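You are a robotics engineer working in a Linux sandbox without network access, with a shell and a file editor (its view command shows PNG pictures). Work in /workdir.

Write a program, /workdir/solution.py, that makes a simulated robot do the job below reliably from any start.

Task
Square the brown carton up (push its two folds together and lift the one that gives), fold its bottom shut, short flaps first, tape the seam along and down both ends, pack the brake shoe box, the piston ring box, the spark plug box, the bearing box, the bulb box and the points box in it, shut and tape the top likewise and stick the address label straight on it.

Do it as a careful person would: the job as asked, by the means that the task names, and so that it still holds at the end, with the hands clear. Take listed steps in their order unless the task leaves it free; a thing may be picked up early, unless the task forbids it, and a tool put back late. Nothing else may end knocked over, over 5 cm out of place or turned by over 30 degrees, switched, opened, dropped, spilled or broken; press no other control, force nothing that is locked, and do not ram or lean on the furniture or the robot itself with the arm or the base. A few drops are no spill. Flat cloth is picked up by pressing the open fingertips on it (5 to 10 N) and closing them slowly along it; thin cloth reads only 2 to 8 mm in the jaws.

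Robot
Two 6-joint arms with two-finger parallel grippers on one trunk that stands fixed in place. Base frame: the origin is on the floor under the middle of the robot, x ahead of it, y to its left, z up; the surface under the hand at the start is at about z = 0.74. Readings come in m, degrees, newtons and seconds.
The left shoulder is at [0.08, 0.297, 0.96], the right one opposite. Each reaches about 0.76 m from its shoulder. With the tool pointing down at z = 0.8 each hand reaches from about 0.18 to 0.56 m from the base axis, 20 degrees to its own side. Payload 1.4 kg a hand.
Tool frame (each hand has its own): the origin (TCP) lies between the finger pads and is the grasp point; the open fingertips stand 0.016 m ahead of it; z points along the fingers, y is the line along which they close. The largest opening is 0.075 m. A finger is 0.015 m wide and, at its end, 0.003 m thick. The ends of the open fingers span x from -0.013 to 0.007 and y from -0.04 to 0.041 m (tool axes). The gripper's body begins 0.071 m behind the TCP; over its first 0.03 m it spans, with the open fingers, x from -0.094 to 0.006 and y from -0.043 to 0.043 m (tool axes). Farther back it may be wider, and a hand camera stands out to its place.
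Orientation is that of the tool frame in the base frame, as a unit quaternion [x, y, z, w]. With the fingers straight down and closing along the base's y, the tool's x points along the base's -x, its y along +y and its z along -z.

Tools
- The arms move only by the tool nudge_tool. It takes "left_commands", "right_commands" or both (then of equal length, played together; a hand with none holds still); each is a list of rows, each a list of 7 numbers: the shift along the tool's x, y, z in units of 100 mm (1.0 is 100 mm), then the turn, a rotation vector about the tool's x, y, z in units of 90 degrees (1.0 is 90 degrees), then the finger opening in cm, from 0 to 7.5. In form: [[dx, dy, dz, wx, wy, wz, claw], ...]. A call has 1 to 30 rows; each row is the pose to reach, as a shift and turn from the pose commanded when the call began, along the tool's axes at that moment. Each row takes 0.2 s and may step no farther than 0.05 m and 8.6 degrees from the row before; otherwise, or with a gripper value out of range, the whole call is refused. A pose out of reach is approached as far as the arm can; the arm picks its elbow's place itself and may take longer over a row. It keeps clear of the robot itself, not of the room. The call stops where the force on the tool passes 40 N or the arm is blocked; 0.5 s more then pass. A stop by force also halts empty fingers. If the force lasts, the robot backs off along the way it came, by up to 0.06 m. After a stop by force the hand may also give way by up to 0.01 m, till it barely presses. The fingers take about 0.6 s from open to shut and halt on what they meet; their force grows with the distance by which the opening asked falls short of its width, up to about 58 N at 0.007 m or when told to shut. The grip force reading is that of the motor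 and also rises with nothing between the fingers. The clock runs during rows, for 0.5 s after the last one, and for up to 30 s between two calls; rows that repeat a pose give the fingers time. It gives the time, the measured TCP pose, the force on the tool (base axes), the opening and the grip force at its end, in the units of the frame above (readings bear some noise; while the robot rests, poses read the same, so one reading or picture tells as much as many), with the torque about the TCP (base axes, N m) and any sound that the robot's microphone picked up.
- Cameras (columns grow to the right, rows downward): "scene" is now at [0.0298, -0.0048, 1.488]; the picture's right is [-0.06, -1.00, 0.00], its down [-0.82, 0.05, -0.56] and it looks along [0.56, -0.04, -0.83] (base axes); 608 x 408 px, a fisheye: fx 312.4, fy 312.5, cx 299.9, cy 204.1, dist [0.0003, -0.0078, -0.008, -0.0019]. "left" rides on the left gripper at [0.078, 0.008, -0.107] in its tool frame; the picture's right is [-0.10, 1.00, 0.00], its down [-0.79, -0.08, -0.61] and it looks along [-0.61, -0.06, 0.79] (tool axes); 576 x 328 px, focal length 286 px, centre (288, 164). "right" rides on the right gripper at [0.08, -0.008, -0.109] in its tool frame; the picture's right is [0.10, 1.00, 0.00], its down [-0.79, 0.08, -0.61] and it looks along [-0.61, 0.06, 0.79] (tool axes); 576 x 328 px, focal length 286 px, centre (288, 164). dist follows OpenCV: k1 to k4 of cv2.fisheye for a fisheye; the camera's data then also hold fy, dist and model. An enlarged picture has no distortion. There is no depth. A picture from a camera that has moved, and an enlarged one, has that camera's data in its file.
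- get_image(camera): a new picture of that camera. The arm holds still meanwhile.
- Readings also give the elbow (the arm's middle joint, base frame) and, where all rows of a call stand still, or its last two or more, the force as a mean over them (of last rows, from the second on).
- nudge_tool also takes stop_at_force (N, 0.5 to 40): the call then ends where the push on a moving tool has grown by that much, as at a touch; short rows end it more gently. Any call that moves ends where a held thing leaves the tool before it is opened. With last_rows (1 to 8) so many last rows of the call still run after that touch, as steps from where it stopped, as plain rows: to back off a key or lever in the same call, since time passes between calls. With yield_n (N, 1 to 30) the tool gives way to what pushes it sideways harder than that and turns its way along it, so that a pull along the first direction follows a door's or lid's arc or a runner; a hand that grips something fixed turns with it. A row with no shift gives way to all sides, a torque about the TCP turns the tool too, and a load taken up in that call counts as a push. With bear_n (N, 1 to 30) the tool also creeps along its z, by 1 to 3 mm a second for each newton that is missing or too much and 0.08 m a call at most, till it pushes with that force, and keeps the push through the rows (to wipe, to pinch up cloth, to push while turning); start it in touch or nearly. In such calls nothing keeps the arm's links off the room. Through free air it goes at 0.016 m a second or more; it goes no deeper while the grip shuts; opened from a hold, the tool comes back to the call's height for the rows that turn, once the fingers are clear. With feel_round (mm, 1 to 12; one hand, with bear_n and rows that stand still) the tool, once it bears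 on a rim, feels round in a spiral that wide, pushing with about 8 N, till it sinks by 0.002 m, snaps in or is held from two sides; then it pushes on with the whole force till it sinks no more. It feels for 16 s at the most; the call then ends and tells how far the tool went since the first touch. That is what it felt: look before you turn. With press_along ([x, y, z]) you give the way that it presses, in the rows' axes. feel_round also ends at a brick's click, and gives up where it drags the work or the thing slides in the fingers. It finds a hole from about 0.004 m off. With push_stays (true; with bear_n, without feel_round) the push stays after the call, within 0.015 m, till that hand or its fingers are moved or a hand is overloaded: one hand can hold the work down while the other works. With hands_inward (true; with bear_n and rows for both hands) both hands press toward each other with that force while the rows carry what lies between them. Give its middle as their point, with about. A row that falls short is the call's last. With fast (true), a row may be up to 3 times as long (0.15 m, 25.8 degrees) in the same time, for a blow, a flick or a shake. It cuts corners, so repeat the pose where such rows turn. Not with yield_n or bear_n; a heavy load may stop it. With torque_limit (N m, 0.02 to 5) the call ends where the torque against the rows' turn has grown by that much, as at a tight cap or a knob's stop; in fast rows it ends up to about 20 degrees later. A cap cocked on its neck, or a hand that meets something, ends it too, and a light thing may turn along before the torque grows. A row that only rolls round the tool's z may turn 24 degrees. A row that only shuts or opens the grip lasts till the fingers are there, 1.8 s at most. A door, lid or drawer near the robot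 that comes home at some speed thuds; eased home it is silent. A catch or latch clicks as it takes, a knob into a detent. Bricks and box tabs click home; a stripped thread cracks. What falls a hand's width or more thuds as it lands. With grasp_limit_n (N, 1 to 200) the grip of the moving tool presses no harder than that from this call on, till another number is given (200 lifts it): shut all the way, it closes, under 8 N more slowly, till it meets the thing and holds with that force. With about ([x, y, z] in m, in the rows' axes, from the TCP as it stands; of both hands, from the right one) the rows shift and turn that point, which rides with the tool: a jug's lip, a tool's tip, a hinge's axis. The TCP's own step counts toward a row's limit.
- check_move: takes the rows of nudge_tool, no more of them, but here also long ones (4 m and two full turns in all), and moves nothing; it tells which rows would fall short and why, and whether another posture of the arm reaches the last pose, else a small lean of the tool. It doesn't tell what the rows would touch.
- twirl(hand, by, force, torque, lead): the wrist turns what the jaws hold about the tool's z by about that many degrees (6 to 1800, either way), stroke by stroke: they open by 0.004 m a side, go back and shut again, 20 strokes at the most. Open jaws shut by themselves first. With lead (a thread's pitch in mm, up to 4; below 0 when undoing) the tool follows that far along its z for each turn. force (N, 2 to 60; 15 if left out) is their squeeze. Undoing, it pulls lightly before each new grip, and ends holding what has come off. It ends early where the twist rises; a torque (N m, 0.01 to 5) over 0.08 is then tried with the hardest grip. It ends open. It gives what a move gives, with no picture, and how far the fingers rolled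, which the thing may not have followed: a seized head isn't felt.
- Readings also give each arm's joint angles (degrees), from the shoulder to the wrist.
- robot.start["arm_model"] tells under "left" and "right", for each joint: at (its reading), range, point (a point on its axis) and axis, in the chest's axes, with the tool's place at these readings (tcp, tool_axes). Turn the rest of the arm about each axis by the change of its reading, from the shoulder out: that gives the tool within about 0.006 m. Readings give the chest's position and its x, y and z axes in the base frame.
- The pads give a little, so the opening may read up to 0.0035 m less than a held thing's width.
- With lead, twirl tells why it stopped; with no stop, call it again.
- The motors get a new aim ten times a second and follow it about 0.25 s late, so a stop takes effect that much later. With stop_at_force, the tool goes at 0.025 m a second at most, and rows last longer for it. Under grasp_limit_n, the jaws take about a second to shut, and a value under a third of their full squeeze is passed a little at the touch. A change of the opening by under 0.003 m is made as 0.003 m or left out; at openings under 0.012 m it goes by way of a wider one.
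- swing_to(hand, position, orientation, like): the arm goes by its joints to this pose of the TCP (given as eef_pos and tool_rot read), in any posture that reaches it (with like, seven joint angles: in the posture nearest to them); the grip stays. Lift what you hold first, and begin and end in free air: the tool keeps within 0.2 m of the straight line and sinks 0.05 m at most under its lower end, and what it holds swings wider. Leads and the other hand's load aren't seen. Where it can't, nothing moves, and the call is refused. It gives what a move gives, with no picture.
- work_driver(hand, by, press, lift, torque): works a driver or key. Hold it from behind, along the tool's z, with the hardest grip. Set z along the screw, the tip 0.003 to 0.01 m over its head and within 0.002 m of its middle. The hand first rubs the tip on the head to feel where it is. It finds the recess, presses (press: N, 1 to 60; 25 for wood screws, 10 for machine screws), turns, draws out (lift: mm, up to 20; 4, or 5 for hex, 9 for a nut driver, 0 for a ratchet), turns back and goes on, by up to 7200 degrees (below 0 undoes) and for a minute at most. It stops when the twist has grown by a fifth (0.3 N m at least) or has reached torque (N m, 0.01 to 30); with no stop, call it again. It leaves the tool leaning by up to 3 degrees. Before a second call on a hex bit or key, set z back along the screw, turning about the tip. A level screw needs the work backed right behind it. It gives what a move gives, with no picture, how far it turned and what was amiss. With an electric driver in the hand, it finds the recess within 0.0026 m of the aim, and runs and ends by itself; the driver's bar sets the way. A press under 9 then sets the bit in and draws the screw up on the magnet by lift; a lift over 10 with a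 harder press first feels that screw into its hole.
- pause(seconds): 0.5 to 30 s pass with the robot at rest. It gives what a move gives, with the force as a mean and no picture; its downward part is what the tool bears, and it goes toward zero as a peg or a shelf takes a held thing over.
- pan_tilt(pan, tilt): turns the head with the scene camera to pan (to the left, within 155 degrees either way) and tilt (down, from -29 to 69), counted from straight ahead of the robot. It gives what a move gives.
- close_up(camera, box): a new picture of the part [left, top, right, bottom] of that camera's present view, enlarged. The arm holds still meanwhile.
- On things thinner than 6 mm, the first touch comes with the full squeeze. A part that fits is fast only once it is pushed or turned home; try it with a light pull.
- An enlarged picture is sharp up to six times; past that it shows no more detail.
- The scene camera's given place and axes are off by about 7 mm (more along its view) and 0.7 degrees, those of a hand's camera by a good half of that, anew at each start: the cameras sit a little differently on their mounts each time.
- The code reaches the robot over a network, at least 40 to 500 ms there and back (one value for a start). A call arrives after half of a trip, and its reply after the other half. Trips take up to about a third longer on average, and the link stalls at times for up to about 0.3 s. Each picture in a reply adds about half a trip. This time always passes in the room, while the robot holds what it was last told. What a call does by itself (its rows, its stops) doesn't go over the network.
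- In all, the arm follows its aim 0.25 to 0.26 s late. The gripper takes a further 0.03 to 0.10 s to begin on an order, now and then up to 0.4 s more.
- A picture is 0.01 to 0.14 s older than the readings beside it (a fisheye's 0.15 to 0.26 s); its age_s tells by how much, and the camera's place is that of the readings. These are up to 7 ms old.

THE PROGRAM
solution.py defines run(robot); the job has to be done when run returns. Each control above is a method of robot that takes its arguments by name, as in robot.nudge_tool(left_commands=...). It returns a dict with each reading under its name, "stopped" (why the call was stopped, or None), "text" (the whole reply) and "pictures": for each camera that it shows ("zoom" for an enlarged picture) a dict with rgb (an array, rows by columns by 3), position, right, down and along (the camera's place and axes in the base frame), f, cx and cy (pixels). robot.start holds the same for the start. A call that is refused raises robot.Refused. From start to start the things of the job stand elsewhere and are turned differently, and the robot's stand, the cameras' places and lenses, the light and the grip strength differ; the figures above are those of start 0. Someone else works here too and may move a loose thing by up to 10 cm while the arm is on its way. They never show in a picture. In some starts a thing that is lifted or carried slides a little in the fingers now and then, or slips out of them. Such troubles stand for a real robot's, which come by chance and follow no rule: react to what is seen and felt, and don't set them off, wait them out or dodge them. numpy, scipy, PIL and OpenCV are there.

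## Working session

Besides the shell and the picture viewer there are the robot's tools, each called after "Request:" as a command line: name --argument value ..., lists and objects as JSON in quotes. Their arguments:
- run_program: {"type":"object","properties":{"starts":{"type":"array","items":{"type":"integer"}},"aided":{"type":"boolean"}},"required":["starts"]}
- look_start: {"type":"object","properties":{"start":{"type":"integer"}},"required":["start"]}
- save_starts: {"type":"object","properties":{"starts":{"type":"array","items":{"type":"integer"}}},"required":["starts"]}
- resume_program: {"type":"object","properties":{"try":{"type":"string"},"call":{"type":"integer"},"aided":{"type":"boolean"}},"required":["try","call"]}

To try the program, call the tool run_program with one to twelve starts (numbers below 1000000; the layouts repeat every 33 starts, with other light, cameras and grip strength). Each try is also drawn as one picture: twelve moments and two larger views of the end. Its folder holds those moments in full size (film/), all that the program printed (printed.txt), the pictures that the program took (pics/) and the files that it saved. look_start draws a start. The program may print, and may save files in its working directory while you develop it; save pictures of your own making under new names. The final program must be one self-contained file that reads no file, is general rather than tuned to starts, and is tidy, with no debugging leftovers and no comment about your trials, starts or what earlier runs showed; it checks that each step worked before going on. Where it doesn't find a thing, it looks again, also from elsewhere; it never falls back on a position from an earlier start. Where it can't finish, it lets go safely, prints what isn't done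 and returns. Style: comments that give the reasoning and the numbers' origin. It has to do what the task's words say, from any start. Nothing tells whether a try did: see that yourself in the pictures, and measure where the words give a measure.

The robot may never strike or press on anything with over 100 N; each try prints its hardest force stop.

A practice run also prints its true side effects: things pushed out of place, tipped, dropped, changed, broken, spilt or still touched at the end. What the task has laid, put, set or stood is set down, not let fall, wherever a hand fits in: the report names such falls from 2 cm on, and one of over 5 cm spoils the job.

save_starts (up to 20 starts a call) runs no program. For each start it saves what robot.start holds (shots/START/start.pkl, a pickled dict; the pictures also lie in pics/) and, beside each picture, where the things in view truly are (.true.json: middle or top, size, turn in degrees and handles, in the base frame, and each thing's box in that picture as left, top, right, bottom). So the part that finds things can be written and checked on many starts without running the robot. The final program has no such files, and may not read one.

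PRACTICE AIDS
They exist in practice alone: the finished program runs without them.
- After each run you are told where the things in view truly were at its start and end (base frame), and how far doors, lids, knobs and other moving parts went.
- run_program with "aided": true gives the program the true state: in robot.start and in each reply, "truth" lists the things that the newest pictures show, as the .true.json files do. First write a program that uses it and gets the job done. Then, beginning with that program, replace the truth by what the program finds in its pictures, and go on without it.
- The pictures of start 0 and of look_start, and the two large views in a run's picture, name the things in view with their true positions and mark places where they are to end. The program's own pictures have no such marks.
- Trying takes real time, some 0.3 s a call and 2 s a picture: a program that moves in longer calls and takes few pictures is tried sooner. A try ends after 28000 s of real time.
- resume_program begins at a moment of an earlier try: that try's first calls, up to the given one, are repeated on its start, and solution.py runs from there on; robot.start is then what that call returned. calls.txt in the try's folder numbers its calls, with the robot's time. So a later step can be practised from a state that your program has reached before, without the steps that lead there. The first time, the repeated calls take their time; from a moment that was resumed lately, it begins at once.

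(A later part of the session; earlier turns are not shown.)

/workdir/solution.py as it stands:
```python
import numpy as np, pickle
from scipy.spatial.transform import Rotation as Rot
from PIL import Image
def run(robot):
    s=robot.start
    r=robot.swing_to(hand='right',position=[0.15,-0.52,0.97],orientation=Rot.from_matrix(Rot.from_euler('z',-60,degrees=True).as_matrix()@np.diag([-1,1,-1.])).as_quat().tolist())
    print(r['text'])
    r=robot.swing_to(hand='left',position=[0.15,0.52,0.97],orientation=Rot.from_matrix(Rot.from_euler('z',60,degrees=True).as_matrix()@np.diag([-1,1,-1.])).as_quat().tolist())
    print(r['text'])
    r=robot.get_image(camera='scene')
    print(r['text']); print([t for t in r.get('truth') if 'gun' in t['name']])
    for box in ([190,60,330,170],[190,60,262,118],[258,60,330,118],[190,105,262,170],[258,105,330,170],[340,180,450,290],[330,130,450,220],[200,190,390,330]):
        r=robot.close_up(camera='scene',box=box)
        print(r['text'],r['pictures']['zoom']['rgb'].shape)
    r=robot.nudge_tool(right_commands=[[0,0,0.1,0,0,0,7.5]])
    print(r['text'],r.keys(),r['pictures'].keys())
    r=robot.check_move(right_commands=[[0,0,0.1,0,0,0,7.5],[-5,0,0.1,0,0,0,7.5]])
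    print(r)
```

Request:
run_program --starts '[0]' --aided true

```text
start 0: the program ran to its end; ended at 6 s after 13 calls; force stops 1, the hardest at 67 N; side effects: none; picture: runs/005_start0/film.png
truly, at the start (base frame, m): brown carton middle [0.344, 0.078, 0.742], turned -83.0 degrees; brake shoe box middle [0.569, 0.407, 0.758], turned 79.0 degrees; brown carton inside top [0.299, 0.073, 0.818], turned -83.0 degrees; piston ring box middle [0.601, 0.225, 0.749], turned -52.0 degrees; spark plug box middle [0.479, 0.257, 0.753], turned 71.0 degrees; bearing box middle [0.683, 0.36, 0.751], turned 177.0 degrees; bulb box middle [0.35, 0.361, 0.759], turned -169.0 degrees; points box middle [0.346, 0.254, 0.752], turned 110.0 degrees; address label middle [0.535, -0.438, 0.815], turned -96.0 degrees; brown carton back bottom flap middle [0.273, -0.081, 0.751], turned to 0.0 degrees (shut 90.0, open 0.0); brown carton back wall middle [0.361, -0.071, 0.751], turned to 178.0 degrees (shut 90.0, open 0.0); brown carton front bottom flap middle [0.255, 0.068, 0.742], turned to 0.0 degrees (shut 90.0, open 0.0); brown carton left bottom flap middle [0.255, 0.103, 0.748], turned to 0.0 degrees (shut 90.0, open 0.0); brown carton left wall middle [0.339, 0.113, 0.748], turned to 2.0 degrees (shut 90.0, open 0.0); brown carton back top flap middle [0.449, -0.06, 0.751], turned to 0.0 degrees (shut 90.0, open 0.0); brown carton left top flap middle [0.424, 0.123, 0.748], turned to 0.0 degrees (shut 90.0, open 0.0)
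truly, at the end (base frame, m): brown carton middle [0.344, 0.078, 0.742], turned -83.0 degrees; brake shoe box middle [0.569, 0.407, 0.758], turned 79.0 degrees; brown carton inside top [0.299, 0.073, 0.818], turned -83.0 degrees; piston ring box middle [0.601, 0.225, 0.749], turned -52.0 degrees; spark plug box middle [0.479, 0.257, 0.753], turned 71.0 degrees; bearing box middle [0.683, 0.36, 0.751], turned 177.0 degrees; bulb box middle [0.35, 0.361, 0.759], turned -169.0 degrees; points box middle [0.346, 0.254, 0.752], turned 110.0 degrees; address label middle [0.535, -0.438, 0.815], turned -96.0 degrees; red tape gun middle [0.428, -0.282, 0.769], turned 6.0 degrees; label feeder middle [0.561, -0.441, 0.777], turned -96.0 degrees; steel plate middle [0.393, 0.64, 0.753], turned -80.0 degrees; plate rest middle [0.468, 0.64, 0.746], turned -90.0 degrees; brown carton back bottom flap middle [0.273, -0.081, 0.751], turned to 0.0 degrees (shut 90.0, open 0.0); clutch hub middle [0.398, 0.785, 0.754], turned -78.0 degrees; brown carton back wall middle [0.361, -0.071, 0.751], turned to 178.0 degrees (shut 90.0, open 0.0)
truly, parts that move: brown carton back bottom flap turns from 90 (shut) to 0 (open) degrees: 0 at the start, 0 to 0 on the way, 0 at the end; brown carton back wall turns from 90 (shut) to 0 (open) degrees: 178 at the start, 178 to 178 on the way, 178 at the end; brown carton front bottom flap turns from 90 (shut) to 0 (open) degrees: 0 at the start, 0 to 0 on the way, 0 at the end; brown carton left bottom flap turns from 90 (shut) to 0 (open) degrees: 0 at the start, 0 to 0 on the way, 0 at the end; brown carton left wall turns from 90 (shut) to 0 (open) degrees: 2 at the start, 2 to 2 on the way, 2 at the end; brown carton back top flap turns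 from 90 (shut) to 0 (open) degrees: 0 at the start, 0 to 0 on the way, 0 at the end; brown carton left top flap turns from 90 (shut) to 0 (open) degrees: 0 at the start, 0 to 0 on the way, 0 at the end; brown carton front top flap turns from 90 (shut) to 0 (open) degrees: 0 at the start, 0 to 0 on the way, 0 at the end
 degrees; no clear posture reaches the last pose from here)', 'truth': [{'name': 'brown carton', 'centre': [0.344, 0.078, 0.742], 'size': [0.22, 0.101, 0.004], 'yaw': -83.0, 'tilt': 0, 'foot_top_z': [0.74, 0.743]}, {'name': 'brake shoe box', 'centre': [0.569, 0.407, 0.758], 'size': [0.11, 0.052, 0.036], 'yaw': 79.0, 'tilt': 0, 'foot_top_z': [0.74, 0.776]}, {'name': 'brown carton inside', 'top': [0.299, 0.073, 0.818], 'size': [0.208, 0.138], 'yaw': -83.0}, {'name': 'piston ring box', 'centre': [0.601, 0.225, 0.749], 'size': [0.056, 0.056, 0.018], 'yaw': -52.0, 'tilt': 0, 'foot_top_z': [0.74, 0.758]}, {'name': 'spark plug box', 'centre': [0.479, 0.257, 0.753], 'size': [0.09, 0.026, 0.026], 'yaw': 71.0, 'tilt': 0, 'foot_top_z': [0.74, 0.766]}, {'name': 'bearing box', 'centre': [0.683, 0.36, 0.751], 'size': [0.054, 0.054, 0.022], 'yaw': 177.0, 'tilt': 0, 'foot_top_z': [0.74, 0.762]}, {'name': 'bulb box', 'centre': [0.35, 0.361, 0.759], 'size': [0.07, 0.04, 0.038], 'yaw': -169.0, 'tilt': 0, 'foot_top_z': [0.74, 0.778]}, {'name': 'points box', 'centre': [0.346, 0.254, 0.752], 'size': [0.055, 0.038, 0.024], 'yaw': 110.0, 'tilt': 0, 'foot_top_z': [0.74, 0.764]}, {'name': 'address label', 'centre': [0.535, -0.438, 0.815], 'size': [0.076, 0.114, 0.0], 'yaw': -96.0, 'tilt': 0, 'foot_top_z': [0.814, 0.816]}, {'name': 'red tape gun', 'centre': [0.428, -0.282, 0.769], 'size': [0.307, 0.125, 0.058], 'yaw': 6.0, 'tilt': 0, 'foot_top_z': [0.74, 0.798], 'handles': [[0.337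, -0.308, 0.769]]}, {'name': 'label feeder', 'centre': [0.561, -0.441, 0.777], 'size': [0.12, 0.118, 0.075], 'yaw': -96.0, 'tilt': 0, 'foot_top_z': [0.74, 0.815]}, {'name': 'steel plate', 'centre': [0.393, 0.64, 0.753], 'size': [0.105, 0.105, 0.002], 'yaw': -80.0, 'tilt': 0, 'foot_top_z': [0.752, 0.754]}, {'name': 'plate rest', 'centre': [0.468, 0.64, 0.746], 'size': [0.06, 0.27, 0.012], 'yaw': -90.0, 'tilt': 0, 'foot_top_z': [0.74, 0.752]}, {'name': 'brown carton back bottom flap', 'centre': [0.273, -0.081, 0.751], 'handles': [[0.247, -0.12, 0.751]], 'moves': 'turns', 'axis': [0.12, -0.99, 0.0], 'pivot': [0.311, -0.077, 0.751], 'now': 0.0, 'shut_open': [90.0, 0.0]}, {'name': 'clutch hub', 'centre': [0.398, 0.785, 0.754], 'size': [0.08, 0.08, 0.028], 'yaw': -78.0, 'tilt': 0, 'foot_top_z': [0.74, 0.768]}, {'name': 'brown carton back wall', 'centre': [0.361, -0.071, 0.751], 'moves': 'turns', 'axis': [-0.99, -0.12, 0.0], 'pivot': [0.374, -0.18, 0.749], 'now': 178.0, 'shut_open': [90.0, 0.0]}], 'pictures': {}}
```

```bash
cd /workdir/runs/005_start0; ls . pics film; cut -c1-300 printed.txt | head -60; cat calls.txt | cut -c1-200
```

```text
.:
calls.txt
film
film.png
pics
printed.txt
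solution.py

film:
00_0s.png
01_0s.png
02_0s.png
03_4s.png
04_4s.png
05_4s.png
06_4s.png
07_4s.png
08_4s.png
09_6s.png
10_6s.png
11_6s.png

pics:
000_left.json
000_left.png
000_right.json
000_right.png
000_scene.json
000_scene.png
003_scene.json
003_scene.png
004_zoom.json
004_zoom.png
005_zoom.json
005_zoom.png
006_zoom.json
006_zoom.png
007_zoom.json
007_zoom.png
008_zoom.json
008_zoom.png
009_zoom.json
009_zoom.png
010_zoom.json
010_zoom.png
011_zoom.json
011_zoom.png
t: 1.9
left_eef_pos: [0.2996, 0.2535, 0.9552]
left_tool_rot: [0.0, 1.0, 0.004, -0.008]
left_wrist_force: [-0.2, 1.4, 0.4]
left_ft_torque: [0.01, -0.02, 0.04]
left_opening: 0.0749
left_grip_force: 0.0
left_joint angles: [9.5, 4.5, 0.0, 105.8, 70.7, 90.3, 9.5]
left_elbow: [0.1, 0.293, 1.223]
right_eef_pos: [0.2904, -0.4416, 0.9687]
right_tool_rot: [0.357, 0.934, 0.008, 0.008]
right_wrist_force: [-2.1, 0.8, -0.5]
right_ft_torque: [0.04, 0.0, 0.07]
right_opening: 0.0706
right_grip_force: 0.0
right_joint angles: [-33.6, 8.6, 0.0, 97.8, 73.0, 88.9, 8.3]
right_elbow: [0.1091, -0.333, 1.2209]
the right forearm leant on something, up to 7 N
chest position: [0.0001, -0.0, 0.9601]
chest axes: [[1.0, -0.0002, 0.0], [0.0002, 1.0, 0.0], [0.0, 0.0, 1.0]]
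head pan, tilt: [-3.6, 55.7]
stops so far: 1, the hardest at 67 N
stopped (right hand): the force on the tool passed its limit at 67 N (the readings are from after the stop); the commanded pose is now the measured one
t: 3.5
left_eef_pos: [0.1499, 0.5202, 0.9695]
left_tool_rot: [-0.502, 0.865, 0.006, 0.003]
left_wrist_force: [-0.2, -1.9, -0.8]
left_ft_torque: [0.07, 0.04, 0.08]
left_opening: 0.0749
left_grip_force: 0.2
left_joint angles: [-66.4, 1.6, 0.0, 105.3, 72.6, 90.3, -6.2]
left_elbow: [0.0709, 0.325, 1.224]
right_eef_pos: [0.2909, -0.4414, 0.9684]
right_tool_rot: [0.357, 0.934, 0.008, 0.007]
right_wrist_force: [-3.2, 1.5, -0.9]
right_ft_torque: [0.03, 0.02, 0.06]
right_opening: 0.0706
right_grip_force: 0.0
right_joint angles: [-33.5, 8.7, 0.0, 97.8, 73.0, 89.0, 8.4]
right_elbow: [0.1101, -0.3332, 1.2212]
chest position: [0.0001, -0.0, 0.9601]
chest axes: [[1.0, 0.0001, 0.0], [-0.0001, 1.0, 0.0], [0.0, 0.0, 1.0]]
head pan, tilt: [-3.6, 55.7]
stops so far: 1, the hardest at 67 N
taken
[{'name': 'red tape gun', 'centre': [0.428, -0.282, 0.769], 'size': [0.307, 0.125, 0.058], 'yaw': 6.0, 'tilt': 0, 'foot_top_z': [0.74, 0.798], 'handles': [[0.337, -0.308, 0.769]]}]
3.88 times; it has an f, cx and cy of its own (608, 608, 3)
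7.13 times; it has an f, cx and cy of its own (608, 608, 3)
7.26 times; it has an f, cx and cy of its own (608, 608, 3)
7.26 times; it has an f, cx and cy of its own (608, 608, 3)
7.26 times; it has an f, cx and cy of its own (608, 608, 3)
4.77 times; it has an f, cx and cy of its own (608, 608, 3)
4.46 times; it has an f, cx and cy of its own (608, 608, 3)
2.92 times; it has an f, cx and cy of its own (608, 608, 3)
t: 5.5
left_eef_pos: [0.1496, 0.5203, 0.9695]
left_tool_rot: [-0.502, 0.865, 0.005, 0.002]
left_wrist_force: [-0.1, -2.8, -1.1]
left_ft_torque: [0.07, 0.02, 0.03]
left_opening: 0.0749
1 1.9 s swing_to
2 3.5 s swing_to
3 3.6 s get_image
4 3.7 s close_up
5 3.9 s close_up
6 4.0 s close_up
7 4.1 s close_up
8 4.3 s close_up
9 4.4 s close_up
10 4.5 s close_up
11 4.7 s close_up
12 5.5 s nudge_tool
13 5.6 s check_move
```

View /workdir/runs/005_start0/film.png

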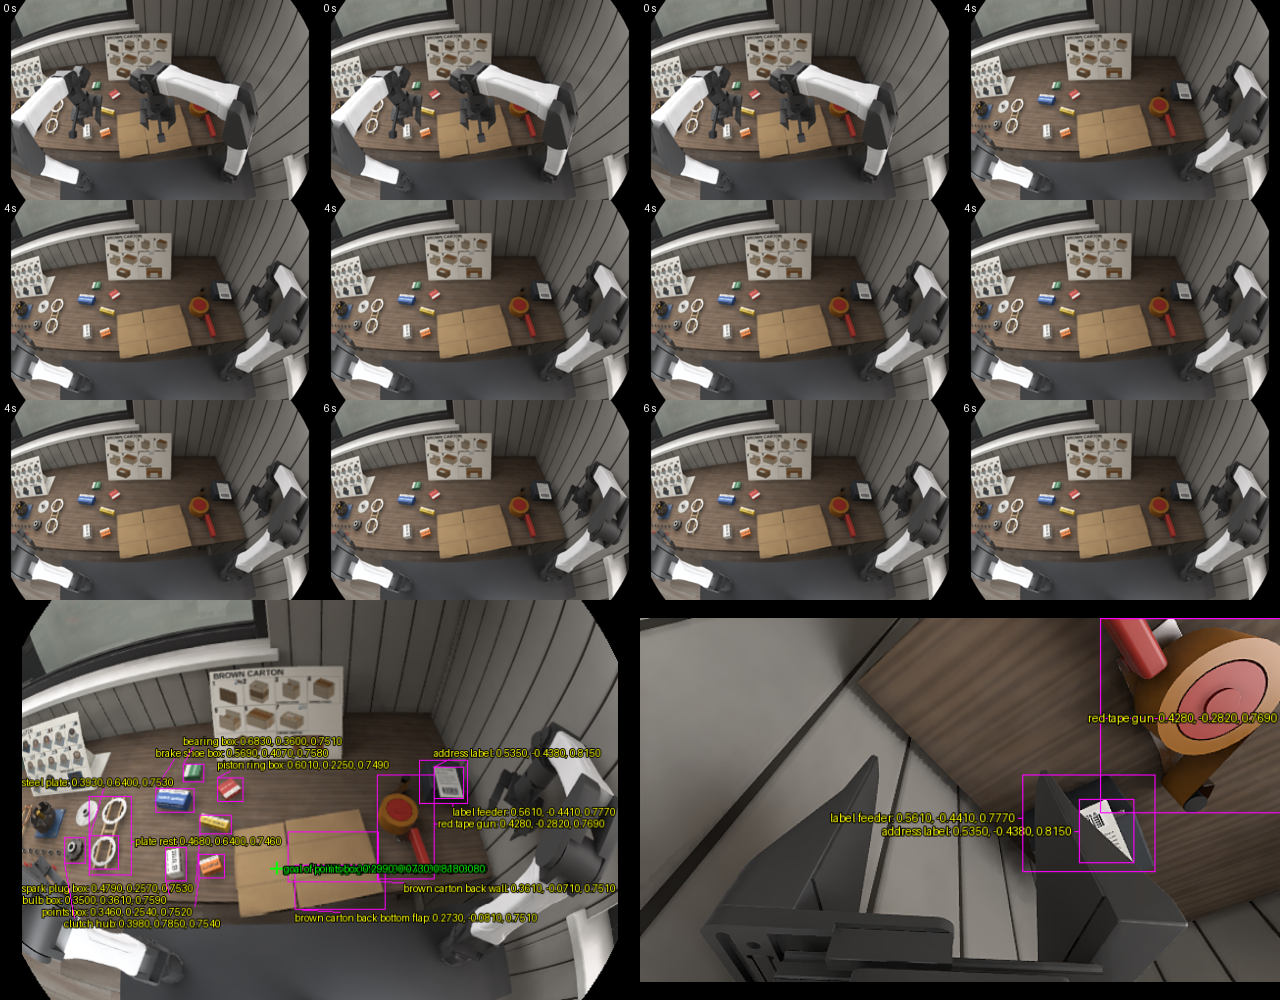

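```bash
cd /workdir; cat > dev/mont.py <<'E'
import sys
from PIL import Image,ImageDraw
def mont(files,out,cols=3,w=608):
    ims=[Image.open(f).convert('RGB') for f in files]
    ims=[i.resize((w,int(i.height*w/i.width)),Image.LANCZOS) if i.width!=w else i for i in ims]
    rows=[ims[i:i+cols] for i in range(0,len(ims),cols)]
    H=sum(max(i.height for i in r) for r in rows)
    M=Image.new('RGB',(w*min(cols,len(ims)),H));y=0;k=0;d=ImageDraw.Draw(M)
    for r in rows:
        for j,i in enumerate(r):
            M.paste(i,(j*w,y)); d.text((j*w+3,y+3),files[k].split('/')[-1][:-4],fill=(255,255,0));k+=1
        y+=max(i.height for i in r)
    M.save(out)
if __name__=='__main__':
    mont(sys.argv[3:],'/workdir/v/m.png',int(sys.argv[1]),int(sys.argv[2]))
E
P=runs/005_start0/pics; python3 dev/mont.py 2 608 $P/004_zoom.png $P/009_zoom.png $P/010_zoom.png $P/011_zoom.png
```

```text
(no output)
```

View /workdir/v/m.png

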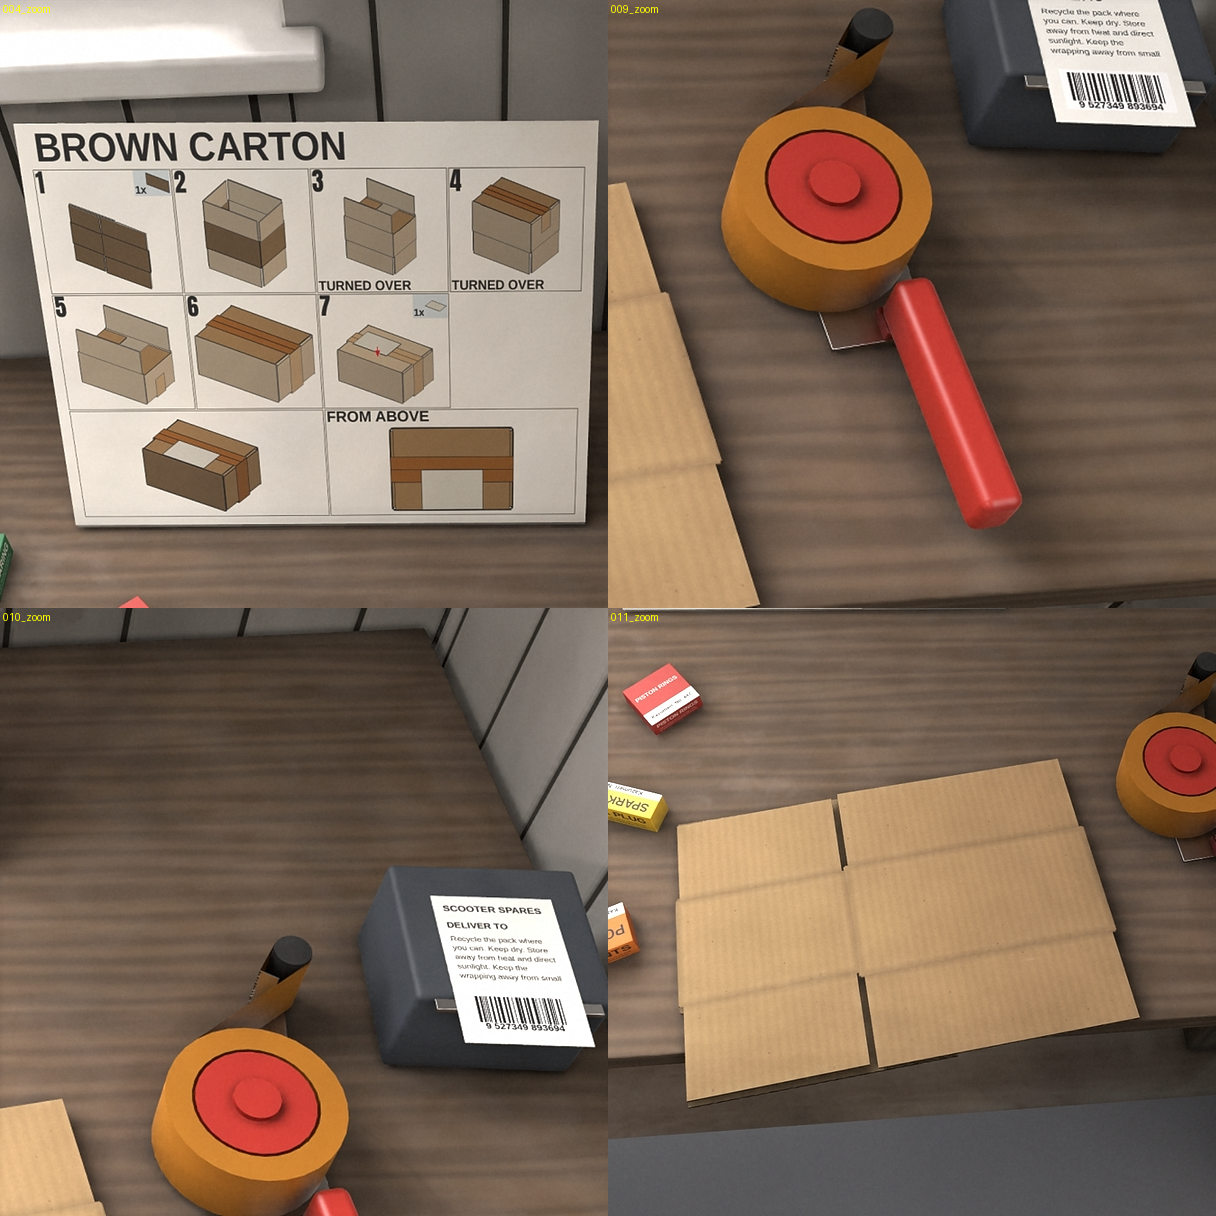

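```bash
cd /workdir/dev; cat > lib0.py <<'E'
import numpy as np, cv2, pickle
from scipy.spatial.transform import Rotation as Rot
np.set_printoptions(precision=4,suppress=True,linewidth=160)
LO=np.array([-148,-88,2,-88,2,-118.]);HI=np.array([173,118,175,88,178,118.])
X,Y,Z=np.eye(3)
def V(*a): return np.array(a,float)
def unit(v): v=np.asarray(v,float); return v/np.linalg.norm(v)
def rv(v): return Rot.from_rotvec(v).as_matrix()
def rot(axis,deg): return rv(unit(axis)*np.radians(deg))
def logR(R): return Rot.from_matrix(R).as_rotvec()
def frame(z,y=None,x=None):
    z=unit(z)
    if y is not None:
        x=unit(np.cross(y,z))
    else:
        x=unit(np.asarray(x,float)-z*np.dot(x,z))
    return np.column_stack([x,np.cross(z,x),z])
DOWN=np.diag([-1.,1,-1])
def model(hand):
    s=1 if hand=='left' else -1
    P=np.array([[.06,.3*s,0],[.08,.3*s,0],[.08,.3*s,.264],[.02,.3*s,.509],[.02,.3*s,.583],[.02,.3*s,.583]])+[0,0,.96]
    A=np.array([[0,0,-s],[0,1,0],[0,1,0],[0,1,0],[-s,0,0],[0,1,0.]])
    tcp=np.array([.064,.1337*s,.583+.96]); R=np.array([[1,0,0],[0,0,-s],[0,s,0.]])
    return P,A,tcp,R
def rod(a,t):
    K=np.array([[0,-a[2],a[1]],[a[2],0,-a[0]],[-a[1],a[0],0]]); return np.eye(3)+np.sin(t)*K+(1-np.cos(t))*K@K
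def fk(hand,q,links=False):
    P,A,t,R=model(hand); q=np.radians(q)
    for j in range(5,-1,-1):
        r=rod(A[j],q[j]); t=P[j]+r@(t-P[j]); R=r@R
        P[j+1:]=P[j]+(P[j+1:]-P[j])@r.T
    return (t,R,P) if links else (t,R)
def ik(hand,p,R):
    s=1 if hand=='left' else -1
    W=np.asarray(p)+R@np.array([-.044,0,-.1663])
    d=W-np.array([.06,.3*s,.96]); a=np.arctan2(d[1],d[0]); q0=-s*a
    Rz=rod(Z,-a); d=Rz@d; Rl=Rz@R; z=Rl[:,2]
    q4=np.arccos(np.clip(-s*z[1],-1,1))
    pit=np.arctan2(z[0],z[2])
    e=np.array([np.sin(pit),np.cos(pit)])
    w=np.array([d[0]-.02,d[2]])-.074*e
    L1=.264;L2=np.hypot(.06,.245);off=np.arctan2(.06,.245)
    c=(w@w-L1*L1-L2*L2)/(2*L1*L2)
    if abs(c)>1: return None
    el=np.arccos(c)
    q1=np.arctan2(w[0],w[1])-np.arctan2(L2*np.sin(el),L1+L2*np.cos(el))
    q2=el+off; q3=pit-q1-q2; q3=(q3+np.pi)%(2*np.pi)-np.pi
    R0=rod(Y,pit)@rod(-s*X,q4)@np.array([[1,0,0],[0,0,-s],[0,s,0.]])
    D=R0.T@Rl; q5=-s*np.arctan2(D[1,0],D[0,0])
    return np.degrees([q0,q1,q2,q3,q4,q5])
def margin(hand,p,R):
    q=ik(hand,p,R)
    if q is None: return -99
    return min(np.min(np.minimum(q-LO,HI-q)),q[2]-14)
class Arm:
    pass
class Bot:
    def __init__(s,robot):
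        s.r=robot; s.a={h:Arm() for h in ('left','right')}; s.L=s.a['left']; s.Rt=s.a['right']
        s.truth={}
        s.read(robot.start)
        for h,a in s.a.items(): a.cp=a.p.copy(); a.cR=a.R.copy(); a.cg=a.open*100 if a.grip<3 else 0; a.name=h
    def read(s,r):
        s.last=r
        for t in r.get('truth') or []: s.truth[t['name']]=t
        if 'left_eef_pos' not in r: return
        s.t=r['t']
        for h,a in s.a.items():
            a.p=V(*r[h+'_eef_pos']); a.R=Rot.from_quat(r[h+'_tool_rot']).as_matrix(); a.f=V(*r[h+'_wrist_force']); a.tq=V(*r[h+'_ft_torque'])
            a.open=r[h+'_opening']; a.grip=r[h+'_grip_force']; a.q=np.delete(r[h+'_joint angles'],2)
    def notes(s,r):
        keys=('t:','left_','right_','chest','head pan','stops so far')
        return [l for l in r['text'].split('\n') if not l.startswith(keys)]
    def send(s,paths,**kw):
        n=len(next(iter(paths.values())))
        for k in range(0,n,30):
            args={}
            for h,P in paths.items():
                a=s.a[h]
                args[h+'_commands']=[[float(v) for v in (*(a.cR.T@(p-a.cp)*10),*(logR(a.cR.T@R)/(np.pi/2)),np.clip(g,0,7.5))] for p,R,g in P[k:k+30]]
            r=s.r.nudge_tool(**args,**kw); s.read(r)
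            for h,P in paths.items():
                a=s.a[h]; a.cp,a.cR,a.cg=P[k:k+30][-1]
            nt=s.notes(r)
            if nt: print('  NOTE',s.t,nt)
            if r['stopped'] or 'bear_n' in kw or 'yield_n' in kw:
                for h in paths: a=s.a[h]; a.cp=a.p.copy(); a.cR=a.R.copy()
                if r['stopped']: return r
        return r
    def go(s,left=None,right=None,v=.03,w=7.,hold=0,**kw):
        """each: list of waypoints (p,R,g), None entries keep"""
        W={h:(x if isinstance(x,list) else [x]) for h,x in (('left',left),('right',right)) if x is not None}
        cur={h:(s.a[h].cp,s.a[h].cR,s.a[h].cg) for h in W}; paths={h:[] for h in W}
        for i in range(len(next(iter(W.values())))):
            nxt={h:tuple(c if x is None else (np.asarray(x,float) if j<2 else x) for j,(c,x) in enumerate(zip(cur[h],(tuple(W[h][i])+(None,None))[:3]))) for h in W}
            n=max(max(int(np.ceil(max(np.linalg.norm(nxt[h][0]-cur[h][0])/v,np.degrees(np.linalg.norm(logR(cur[h][1].T@nxt[h][1])))/w)-1e-6)) for h in W),1)
            for h in W:
                d=logR(cur[h][1].T@nxt[h][1])
                for k in range(1,n+1): paths[h].append((cur[h][0]+(nxt[h][0]-cur[h][0])*k/n,cur[h][1]@rv(d*k/n),nxt[h][2]))
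            cur=nxt
        for h in W:
            paths[h]+=[paths[h][-1]]*hold
            m=min(margin(h,p,R) for p,R,g in paths[h])
            if m<1: print('  MARGIN',h,m,paths[h][-1][0])
        return s.send(paths,**kw)
    def joint(s,h,p,R,g=None):
        a=s.a[h]; q0=ik(h,a.cp,a.cR); q1=ik(h,p,R); g=a.cg if g is None else g
        return s.go(**{h:[fk(h,q0+(q1-q0)*k/8)+(g,) for k in range(1,9)]},v=.04,w=8)
    def pic(s,cam):
        r=s.r.get_image(camera=cam); s.read(r); return r['pictures'][cam]
    def zoom(s,cam,box):
        r=s.r.close_up(camera=cam,box=[int(b) for b in box]); s.read(r); return r['pictures']['zoom']
    def st(s,tag='',hs='lr'):
        for h,a in s.a.items():
            if h[0] in hs: print(f'{tag} t={s.t} {h[0]} p={a.p} err={np.round((a.p-a.cp)*1e3,1)} rerr={np.round(np.degrees(logR(a.R@a.cR.T)),1)} F={a.f} T={a.tq} op={a.open} gr={a.grip}')
CAMP={'left':V(.078,.008,-.107),'right':V(.08,-.008,-.109)}
CAMR={'left':frame([-.61,-.06,.79],x=[-.1,1,0]),'right':frame([-.61,.06,.79],x=[.1,1,0])}
def lookpose(h,eye,target,best=True):
    """tool pose that puts the camera at eye looking at target (upper half of the picture), best joint margin"""
    out=[]
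    d=unit(np.asarray(target)-eye)
    for ro in range(0,360,10):
        Rc=frame(d,x=np.cross(d,V(.01,.02,1)))@rot(Z,ro)@rot(X,-12)
        R=Rc@CAMR[h].T; p=eye-R@CAMP[h]
        out.append((min(margin(h,p,R),25)-0.02*abs(np.degrees(np.linalg.norm(logR(R@DOWN.T)))),p,R))
    m,p,R=max(out,key=lambda o:o[0]); return p,R
def project(P,cam):
    d=np.asarray(P,float)-cam['position']; x=d@cam['right'];y=d@cam['down'];z=d@cam['along']
    if cam.get('model')=='fisheye':
        r=np.hypot(x,y); t=np.arctan2(r,z); k=cam['dist']; td=t*(1+k[0]*t**2+k[1]*t**4+k[2]*t**6+k[3]*t**8)
        return np.stack([cam['cx']+cam['f']*td*x/r,cam['cy']+cam['fy']*td*y/r],-1)
    return np.stack([cam['cx']+cam['f']*x/z,cam['cy']+cam['f']*y/z],-1)
def ray(uv,cam):
    uv=np.asarray(uv,float); x=(uv[...,0]-cam['cx'])/cam['f']; y=(uv[...,1]-cam['cy'])/cam.get('fy',cam['f'])
    if cam.get('model')=='fisheye':
        td=np.hypot(x,y); t=td.copy(); k=cam['dist']
        for _ in range(6): t=td/(1+k[0]*t**2+k[1]*t**4+k[2]*t**6+k[3]*t**8)
        sc=np.tan(t)/np.maximum(td,1e-9); x=x*sc;y=y*sc
    return x[...,None]*cam['right']+y[...,None]*cam['down']+cam['along']
def onz(uv,cam,z):
    d=ray(uv,cam); return cam['position']+d*((z-cam['position'][2])/d[...,2])[...,None]
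def zoom_at(B,cam,P,size):
    c=B.pic(cam) if cam!='scene' or not hasattr(B,'scam') else B.scam
    if cam=='scene': B.scam=c
    u=project(P,c); r=size/2*c['f']/np.linalg.norm(np.asarray(P)-c['position'])
    H,W=c['rgb'].shape[:2]
    return B.zoom(cam,[max(0,u[0]-r),max(0,u[1]-r),min(W,u[0]+r),min(H,u[1]+r)])
E
cat > mk.sh <<'E'
#!/bin/bash
cd /workdir/dev; cat "$@" > ../solution.py
E
chmod +x mk.sh
cat > e1.py <<'E'
def run(robot):
    B=Bot(robot)
    B.go(right=(V(.3,-.25,.96),DOWN),left=(V(.25,.45,.96),DOWN)); B.st()
    G=V(.54,-.29,.77)
    for eye in ([.50,-.29,1.0],[.42,-.12,.92],[.52,-.10,.90],[.40,-.36,.97],[.6,-.17,.93]):
        p,R=lookpose('right',V(*eye),G); print(eye,p,margin('right',p,R))
        if p[2]<.84 or margin('right',p,R)<2: continue
        B.joint('right',p,R); B.st('', 'r'); 
        zoom_at(B,'right',G,.13)
    B.joint('right',V(.25,-.2,.96),DOWN)
    p,R=lookpose('right',V(.55,-.1,1.0),V(.85,0,.88)); B.joint('right',p,R); B.pic('right')
E
python3 - <<'E'
exec(open('lib0.py').read())
G=V(.54,-.29,.77)
for eye in ([.50,-.29,1.0],[.42,-.12,.92],[.52,-.10,.90],[.40,-.36,.97],[.6,-.17,.93],[.45,-.1,.95],[.45,-.2,.98]):
    p,R=lookpose('right',V(*eye),G); print(eye,p,margin('right',p,R),R[:,2])
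p,R=lookpose('right',V(.55,-.1,1.0),V(.85,0,.88));print(p,margin('right',p,R))
E
```

```text
[0.5, -0.29, 1.0] [ 0.52   -0.2652  0.8683] 32.26924781030977 [ 0.2005 -0.4328 -0.8789]
[0.42, -0.12, 0.92] [ 0.4946 -0.217   0.862 ] 29.860681855709686 [ 0.2075 -0.4419 -0.8727]
[0.52, -0.1, 0.9] [ 0.5113 -0.2027  0.8122] 15.759775673126825 [ 0.4294 -0.8591 -0.2787]
[0.4, -0.36, 0.97] [ 0.4936 -0.322   0.8797] 26.29643918640683 [ 0.1431  0.2291 -0.9628]
[0.6, -0.17, 0.93] [ 0.5412 -0.2326  0.8253] 5.6116898329173495 [ 0.0985 -0.7614 -0.6408]
[0.45, -0.1, 0.95] [ 0.4969 -0.2074  0.8822] 27.416530213958566 [ 0.2329 -0.3368 -0.9123]
[0.45, -0.2, 0.98] [ 0.5115 -0.266   0.879 ] 25.667467786459973 [ 0.1105 -0.0277 -0.9935]
[ 0.6792 -0.0794  0.9649] 25.59486793448123
```

```bash
cd /workdir/dev; cat > e1.py <<'E'
def run(robot):
    B=Bot(robot)
    B.go(right=(V(.3,-.25,.96),DOWN),left=(V(.25,.45,.96),DOWN)); B.st()
    G=V(.53,-.28,.77)
    for eye in ([.51,-.28,1.02],[.42,-.10,.94],[.52,-.04,.92],[.38,-.37,.99],[.62,-.12,.98]):
        p,R=lookpose('right',V(*eye),G); print(eye,p,margin('right',p,R))
        if p[2]<.83 or margin('right',p,R)<2: continue
        B.joint('right',p,R); B.st('', 'r'); 
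        zoom_at(B,'right',G,.14)
    B.joint('right',V(.25,-.2,.96),DOWN)
    p,R=lookpose('right',V(.45,-.05,1.0),V(.85,0,.88)); B.joint('right',p,R); B.pic('right')
E
./mk.sh lib0.py e1.py
```

```text
(no output)
```

Request:
run_program --starts '[0]'

```text
start 0: the program ran to its end; ended at 31 s after 17 calls; force stops 0; side effects: none; picture: runs/006_start0/film.png
truly, at the start (base frame, m): brown carton middle [0.344, 0.078, 0.742], turned -83.0 degrees; brake shoe box middle [0.569, 0.407, 0.758], turned 79.0 degrees; brown carton inside top [0.299, 0.073, 0.818], turned -83.0 degrees; piston ring box middle [0.601, 0.225, 0.749], turned -52.0 degrees; spark plug box middle [0.479, 0.257, 0.753], turned 71.0 degrees; bearing box middle [0.683, 0.36, 0.751], turned 177.0 degrees; bulb box middle [0.35, 0.361, 0.759], turned -169.0 degrees; points box middle [0.346, 0.254, 0.752], turned 110.0 degrees; address label middle [0.535, -0.438, 0.815], turned -96.0 degrees; brown carton back bottom flap middle [0.273, -0.081, 0.751], turned to 0.0 degrees (shut 90.0, open 0.0); brown carton back wall middle [0.361, -0.071, 0.751], turned to 178.0 degrees (shut 90.0, open 0.0); brown carton front bottom flap middle [0.255, 0.068, 0.742], turned to 0.0 degrees (shut 90.0, open 0.0); brown carton left bottom flap middle [0.255, 0.103, 0.748], turned to 0.0 degrees (shut 90.0, open 0.0); brown carton left wall middle [0.339, 0.113, 0.748], turned to 2.0 degrees (shut 90.0, open 0.0); brown carton back top flap middle [0.449, -0.06, 0.751], turned to 0.0 degrees (shut 90.0, open 0.0); brown carton left top flap middle [0.424, 0.123, 0.748], turned to 0.0 degrees (shut 90.0, open 0.0)
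truly, at the end (base frame, m): brown carton middle [0.344, 0.078, 0.742], turned -83.0 degrees; brake shoe box middle [0.569, 0.407, 0.758], turned 79.0 degrees; brown carton inside top [0.299, 0.073, 0.818], turned -83.0 degrees; piston ring box middle [0.601, 0.225, 0.749], turned -52.0 degrees; spark plug box middle [0.479, 0.257, 0.753], turned 71.0 degrees; bearing box middle [0.683, 0.36, 0.751], turned 177.0 degrees; bulb box middle [0.35, 0.361, 0.759], turned -169.0 degrees; points box middle [0.346, 0.254, 0.752], turned 110.0 degrees; brown carton back top flap middle [0.449, -0.06, 0.751], turned to 0.0 degrees (shut 90.0, open 0.0); brown carton right top flap middle [0.45, -0.096, 0.744], turned to -0.0 degrees (shut 90.0, open 0.0); carton leaflet middle [0.812, 0.067, 0.873], turned -94.0 degrees; brown carton front top flap middle [0.432, 0.088, 0.742], turned to 0.0 degrees (shut 90.0, open 0.0); steel plate middle [0.393, 0.64, 0.753], turned -80.0 degrees; brown carton back wall middle [0.361, -0.071, 0.751], turned to 178.0 degrees (shut 90.0, open 0.0); brown carton left top flap middle [0.424, 0.123, 0.748], turned to 0.0 degrees (shut 90.0, open 0.0); red tape gun middle [0.428, -0.282, 0.769], turned 6.0 degrees
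truly, parts that move: brown carton back bottom flap turns from 90 (shut) to 0 (open) degrees: 0 at the start, 0 to 0 on the way, 0 at the end; brown carton back wall turns from 90 (shut) to 0 (open) degrees: 178 at the start, 178 to 178 on the way, 178 at the end; brown carton front bottom flap turns from 90 (shut) to 0 (open) degrees: 0 at the start, 0 to 0 on the way, 0 at the end; brown carton left bottom flap turns from 90 (shut) to 0 (open) degrees: 0 at the start, 0 to 0 on the way, 0 at the end; brown carton left wall turns from 90 (shut) to 0 (open) degrees: 2 at the start, 2 to 2 on the way, 2 at the end; brown carton back top flap turns from 90 (shut) to 0 (open) degrees: 0 at the start, 0 to 0 on the way, 0 at the end; brown carton left top flap turns from 90 (shut) to 0 (open) degrees: 0 at the start, 0 to 0 on the way, 0 at the end; brown carton right top flap turns from 90 (shut) to 0 (open) degrees: -0 at the start, -0 to -0 on the way, -0 at the end
  NOTE 2.2 ["left joints allow a turn about the tool's z of: [80.0, -160.0]", "right joints allow a turn about the tool's z of: [110.0, -130.0]"]
 t=2.2 l p=[0.2477 0.4479 0.9589] err=[-2.3 -2.1 -1.1] rerr=[-0.   0.2  0.2] F=[-0.6 -1.6 -0.6] T=[0.02 0.03 0.06] op=0.0749 gr=0.0
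 t=2.2 r p=[ 0.3016 -0.25    0.959 ] err=[ 1.6  0.  -1. ] rerr=[-0.5  0.1  0.1] F=[2.  0.5 1.2] T=[-0.07 -0.01 -0.08] op=0.0749 gr=0.1
[0.51, -0.28, 1.02] [ 0.5151 -0.2557  0.8869] 25.75881256372262
  NOTE 6.0 ["right joints allow a turn about the tool's z of: [200.0, -40.0]"]
 t=6.0 r p=[ 0.511  -0.2586  0.8885] err=[-4.1 -2.9  1.6] rerr=[ 0.6  0.3 -0.6] F=[-6.8 -2.5  0.3] T=[ 0.06  0.05 -0.08] op=0.0749 gr=0.2
[0.42, -0.1, 0.94] [ 0.4828 -0.2014  0.8759] 31.22691129488642
  NOTE 11.7 ["right joints allow a turn about the tool's z of: [30.0, -200.0]"]
 t=11.7 r p=[ 0.4822 -0.2013  0.8718] err=[-0.6  0.1 -4.1] rerr=[-0.5  0.7  0.5] F=[5.8 2.9 0.7] T=[-0.1   0.01 -0.02] op=0.0749 gr=0.0
[0.52, -0.04, 0.92] [ 0.501  -0.1495  0.8426] 4.837860486949737
  NOTE 18.6 ["right joints allow a turn about the tool's z of: [220.0, -10.0]"]
  NOTE 19.6 ["right joints allow a turn about the tool's z of: [100.0, 0.0]"]
 t=19.6 r p=[ 0.5016 -0.1528  0.8452] err=[ 0.6 -3.3  2.6] rerr=[ 1.1 -0.5 -0.9] F=[-2.8 -5.   1.7] T=[ 0.07 -0.04 -0.03] op=0.0749 gr=0.2
[0.38, -0.37, 0.99] [ 0.4695 -0.3206  0.9011] 28.019101801817072
  NOTE 25.2 ["right joints allow a turn about the tool's z of: [140.0, -90.0]"]
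 t=25.2 r p=[ 0.4695 -0.3203  0.8975] err=[-0.   0.3 -3.6] rerr=[-0.4  0.6  0.5] F=[ 4.6 -0.1 -0.3] T=[-0.05 -0.01  0.05] op=0.0749 gr=0.0
[0.62, -0.12, 0.98] [ 0.554  -0.1872  0.8827] -11.920220953027666
  NOTE 27.7 ["right joints allow a turn about the tool's z of: [100.0, -150.0]"]
  NOTE 31.2 ["right joints allow a turn about the tool's z of: [90.0, -140.0]"]
```

```bash
cd /workdir; P=runs/006_start0/pics; ls $P/*.png; python3 dev/mont.py 3 576 $P/*_zoom.png $(ls $P/*_right.png | tail -1)
```

```text
runs/006_start0/pics/000_left.png
runs/006_start0/pics/000_right.png
runs/006_start0/pics/000_scene.png
runs/006_start0/pics/004_right.png
runs/006_start0/pics/005_zoom.png
runs/006_start0/pics/008_right.png
runs/006_start0/pics/009_zoom.png
runs/006_start0/pics/013_right.png
runs/006_start0/pics/014_zoom.png
runs/006_start0/pics/017_right.png
runs/006_start0/pics/018_zoom.png
runs/006_start0/pics/022_right.png
```

View /workdir/v/m.png

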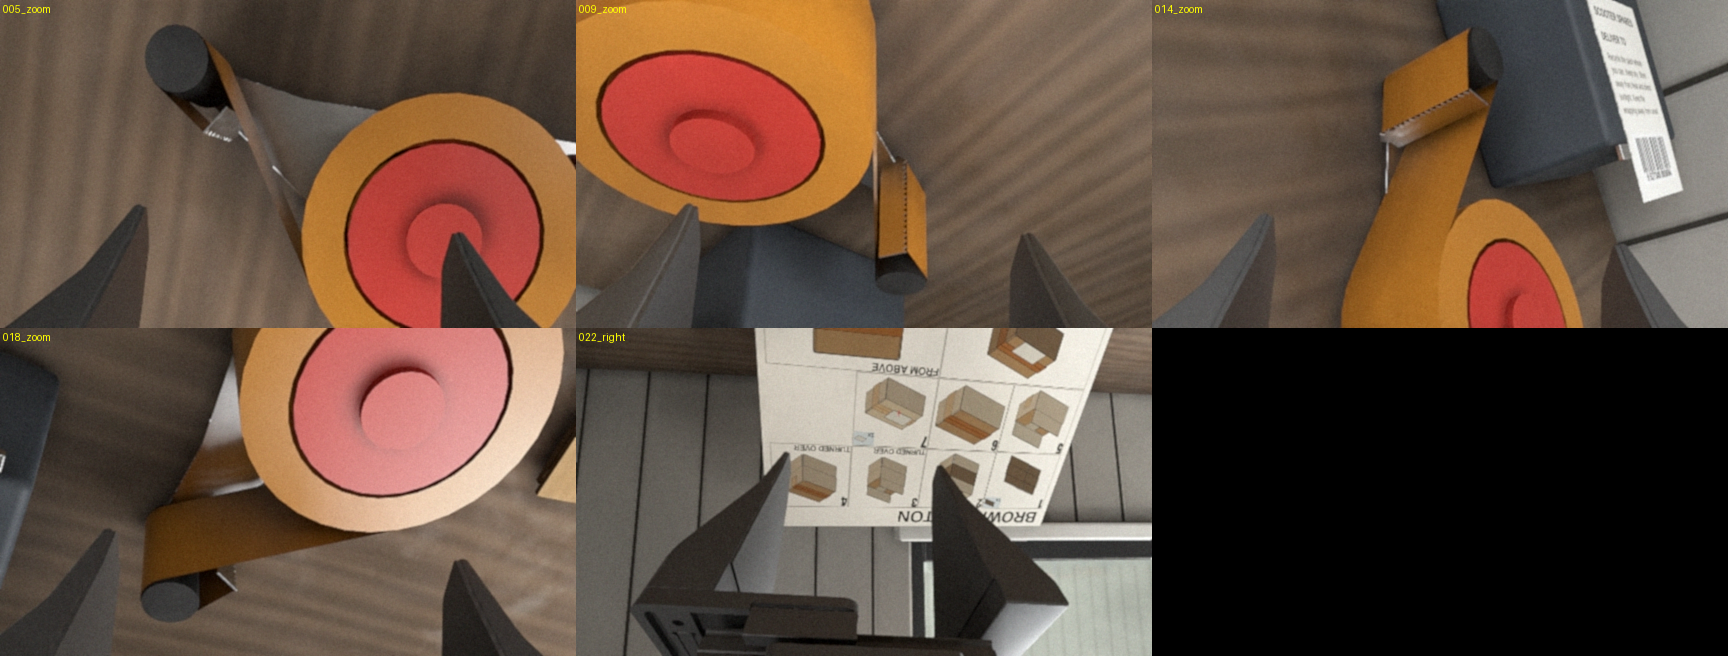

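```bash
cd /workdir/dev; cat > vis.py <<'E'
import json,numpy as np,cv2
from PIL import Image
exec(open('/workdir/dev/lib0.py').read())
def load(f):
    c=json.load(open(f.replace('.png','.json')))
    c={k:(np.array(v) if isinstance(v,list) else v) for k,v in c.items()}
    c['rgb']=np.array(Image.open(f).convert('RGB')); return c
def rectify(c,z,o,yaw,ur,vr,res=.0004,grid=.02):
    u=np.arange(ur[1],ur[0],-res); v=np.arange(vr[1],vr[0],-res)
    U,W=np.meshgrid(u,v,indexing='ij'); R=rot(Z,yaw)
    P=np.array([o[0],o[1],z])+U[...,None]*R[:,0]+W[...,None]*R[:,1]
    m=project(P,c).astype(np.float32)
    im=cv2.remap(c['rgb'],m[...,0],m[...,1],cv2.INTER_CUBIC)
    if grid:
      for a in np.arange(np.ceil(ur[0]/grid),ur[1]/grid):
        r=int(round((ur[1]-a*grid)/res)); im[min(r,len(im)-1),::4]=(0,255,255); cv2.putText(im,'%d'%round(a*grid*1e3),(0,r),0,.35,(0,255,255))
      for a in np.arange(np.ceil(vr[0]/grid),vr[1]/grid):
        r=int(round((vr[1]-a*grid)/res)); im[::4,min(r,im.shape[1]-1)]=(0,255,255); cv2.putText(im,'%d'%round(a*grid*1e3),(r,10),0,.35,(0,255,255))
    return im
E
python3 - <<'E'
exec(open('vis.py').read())
c=load('../runs/005_start0/pics/009_zoom.png'); c2=load('../runs/006_start0/pics/005_zoom.png')
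ims=[rectify(c,z,(.428,-.282),6,(-.17,.18),(-.09,.09)) for z in (.795,.742)]+[rectify(c2,.795,(.428,-.282),6,(-.17,.18),(-.09,.09))]
Image.fromarray(np.hstack(ims)).save('../v/m.png')
E
```

```text
(no output)
```

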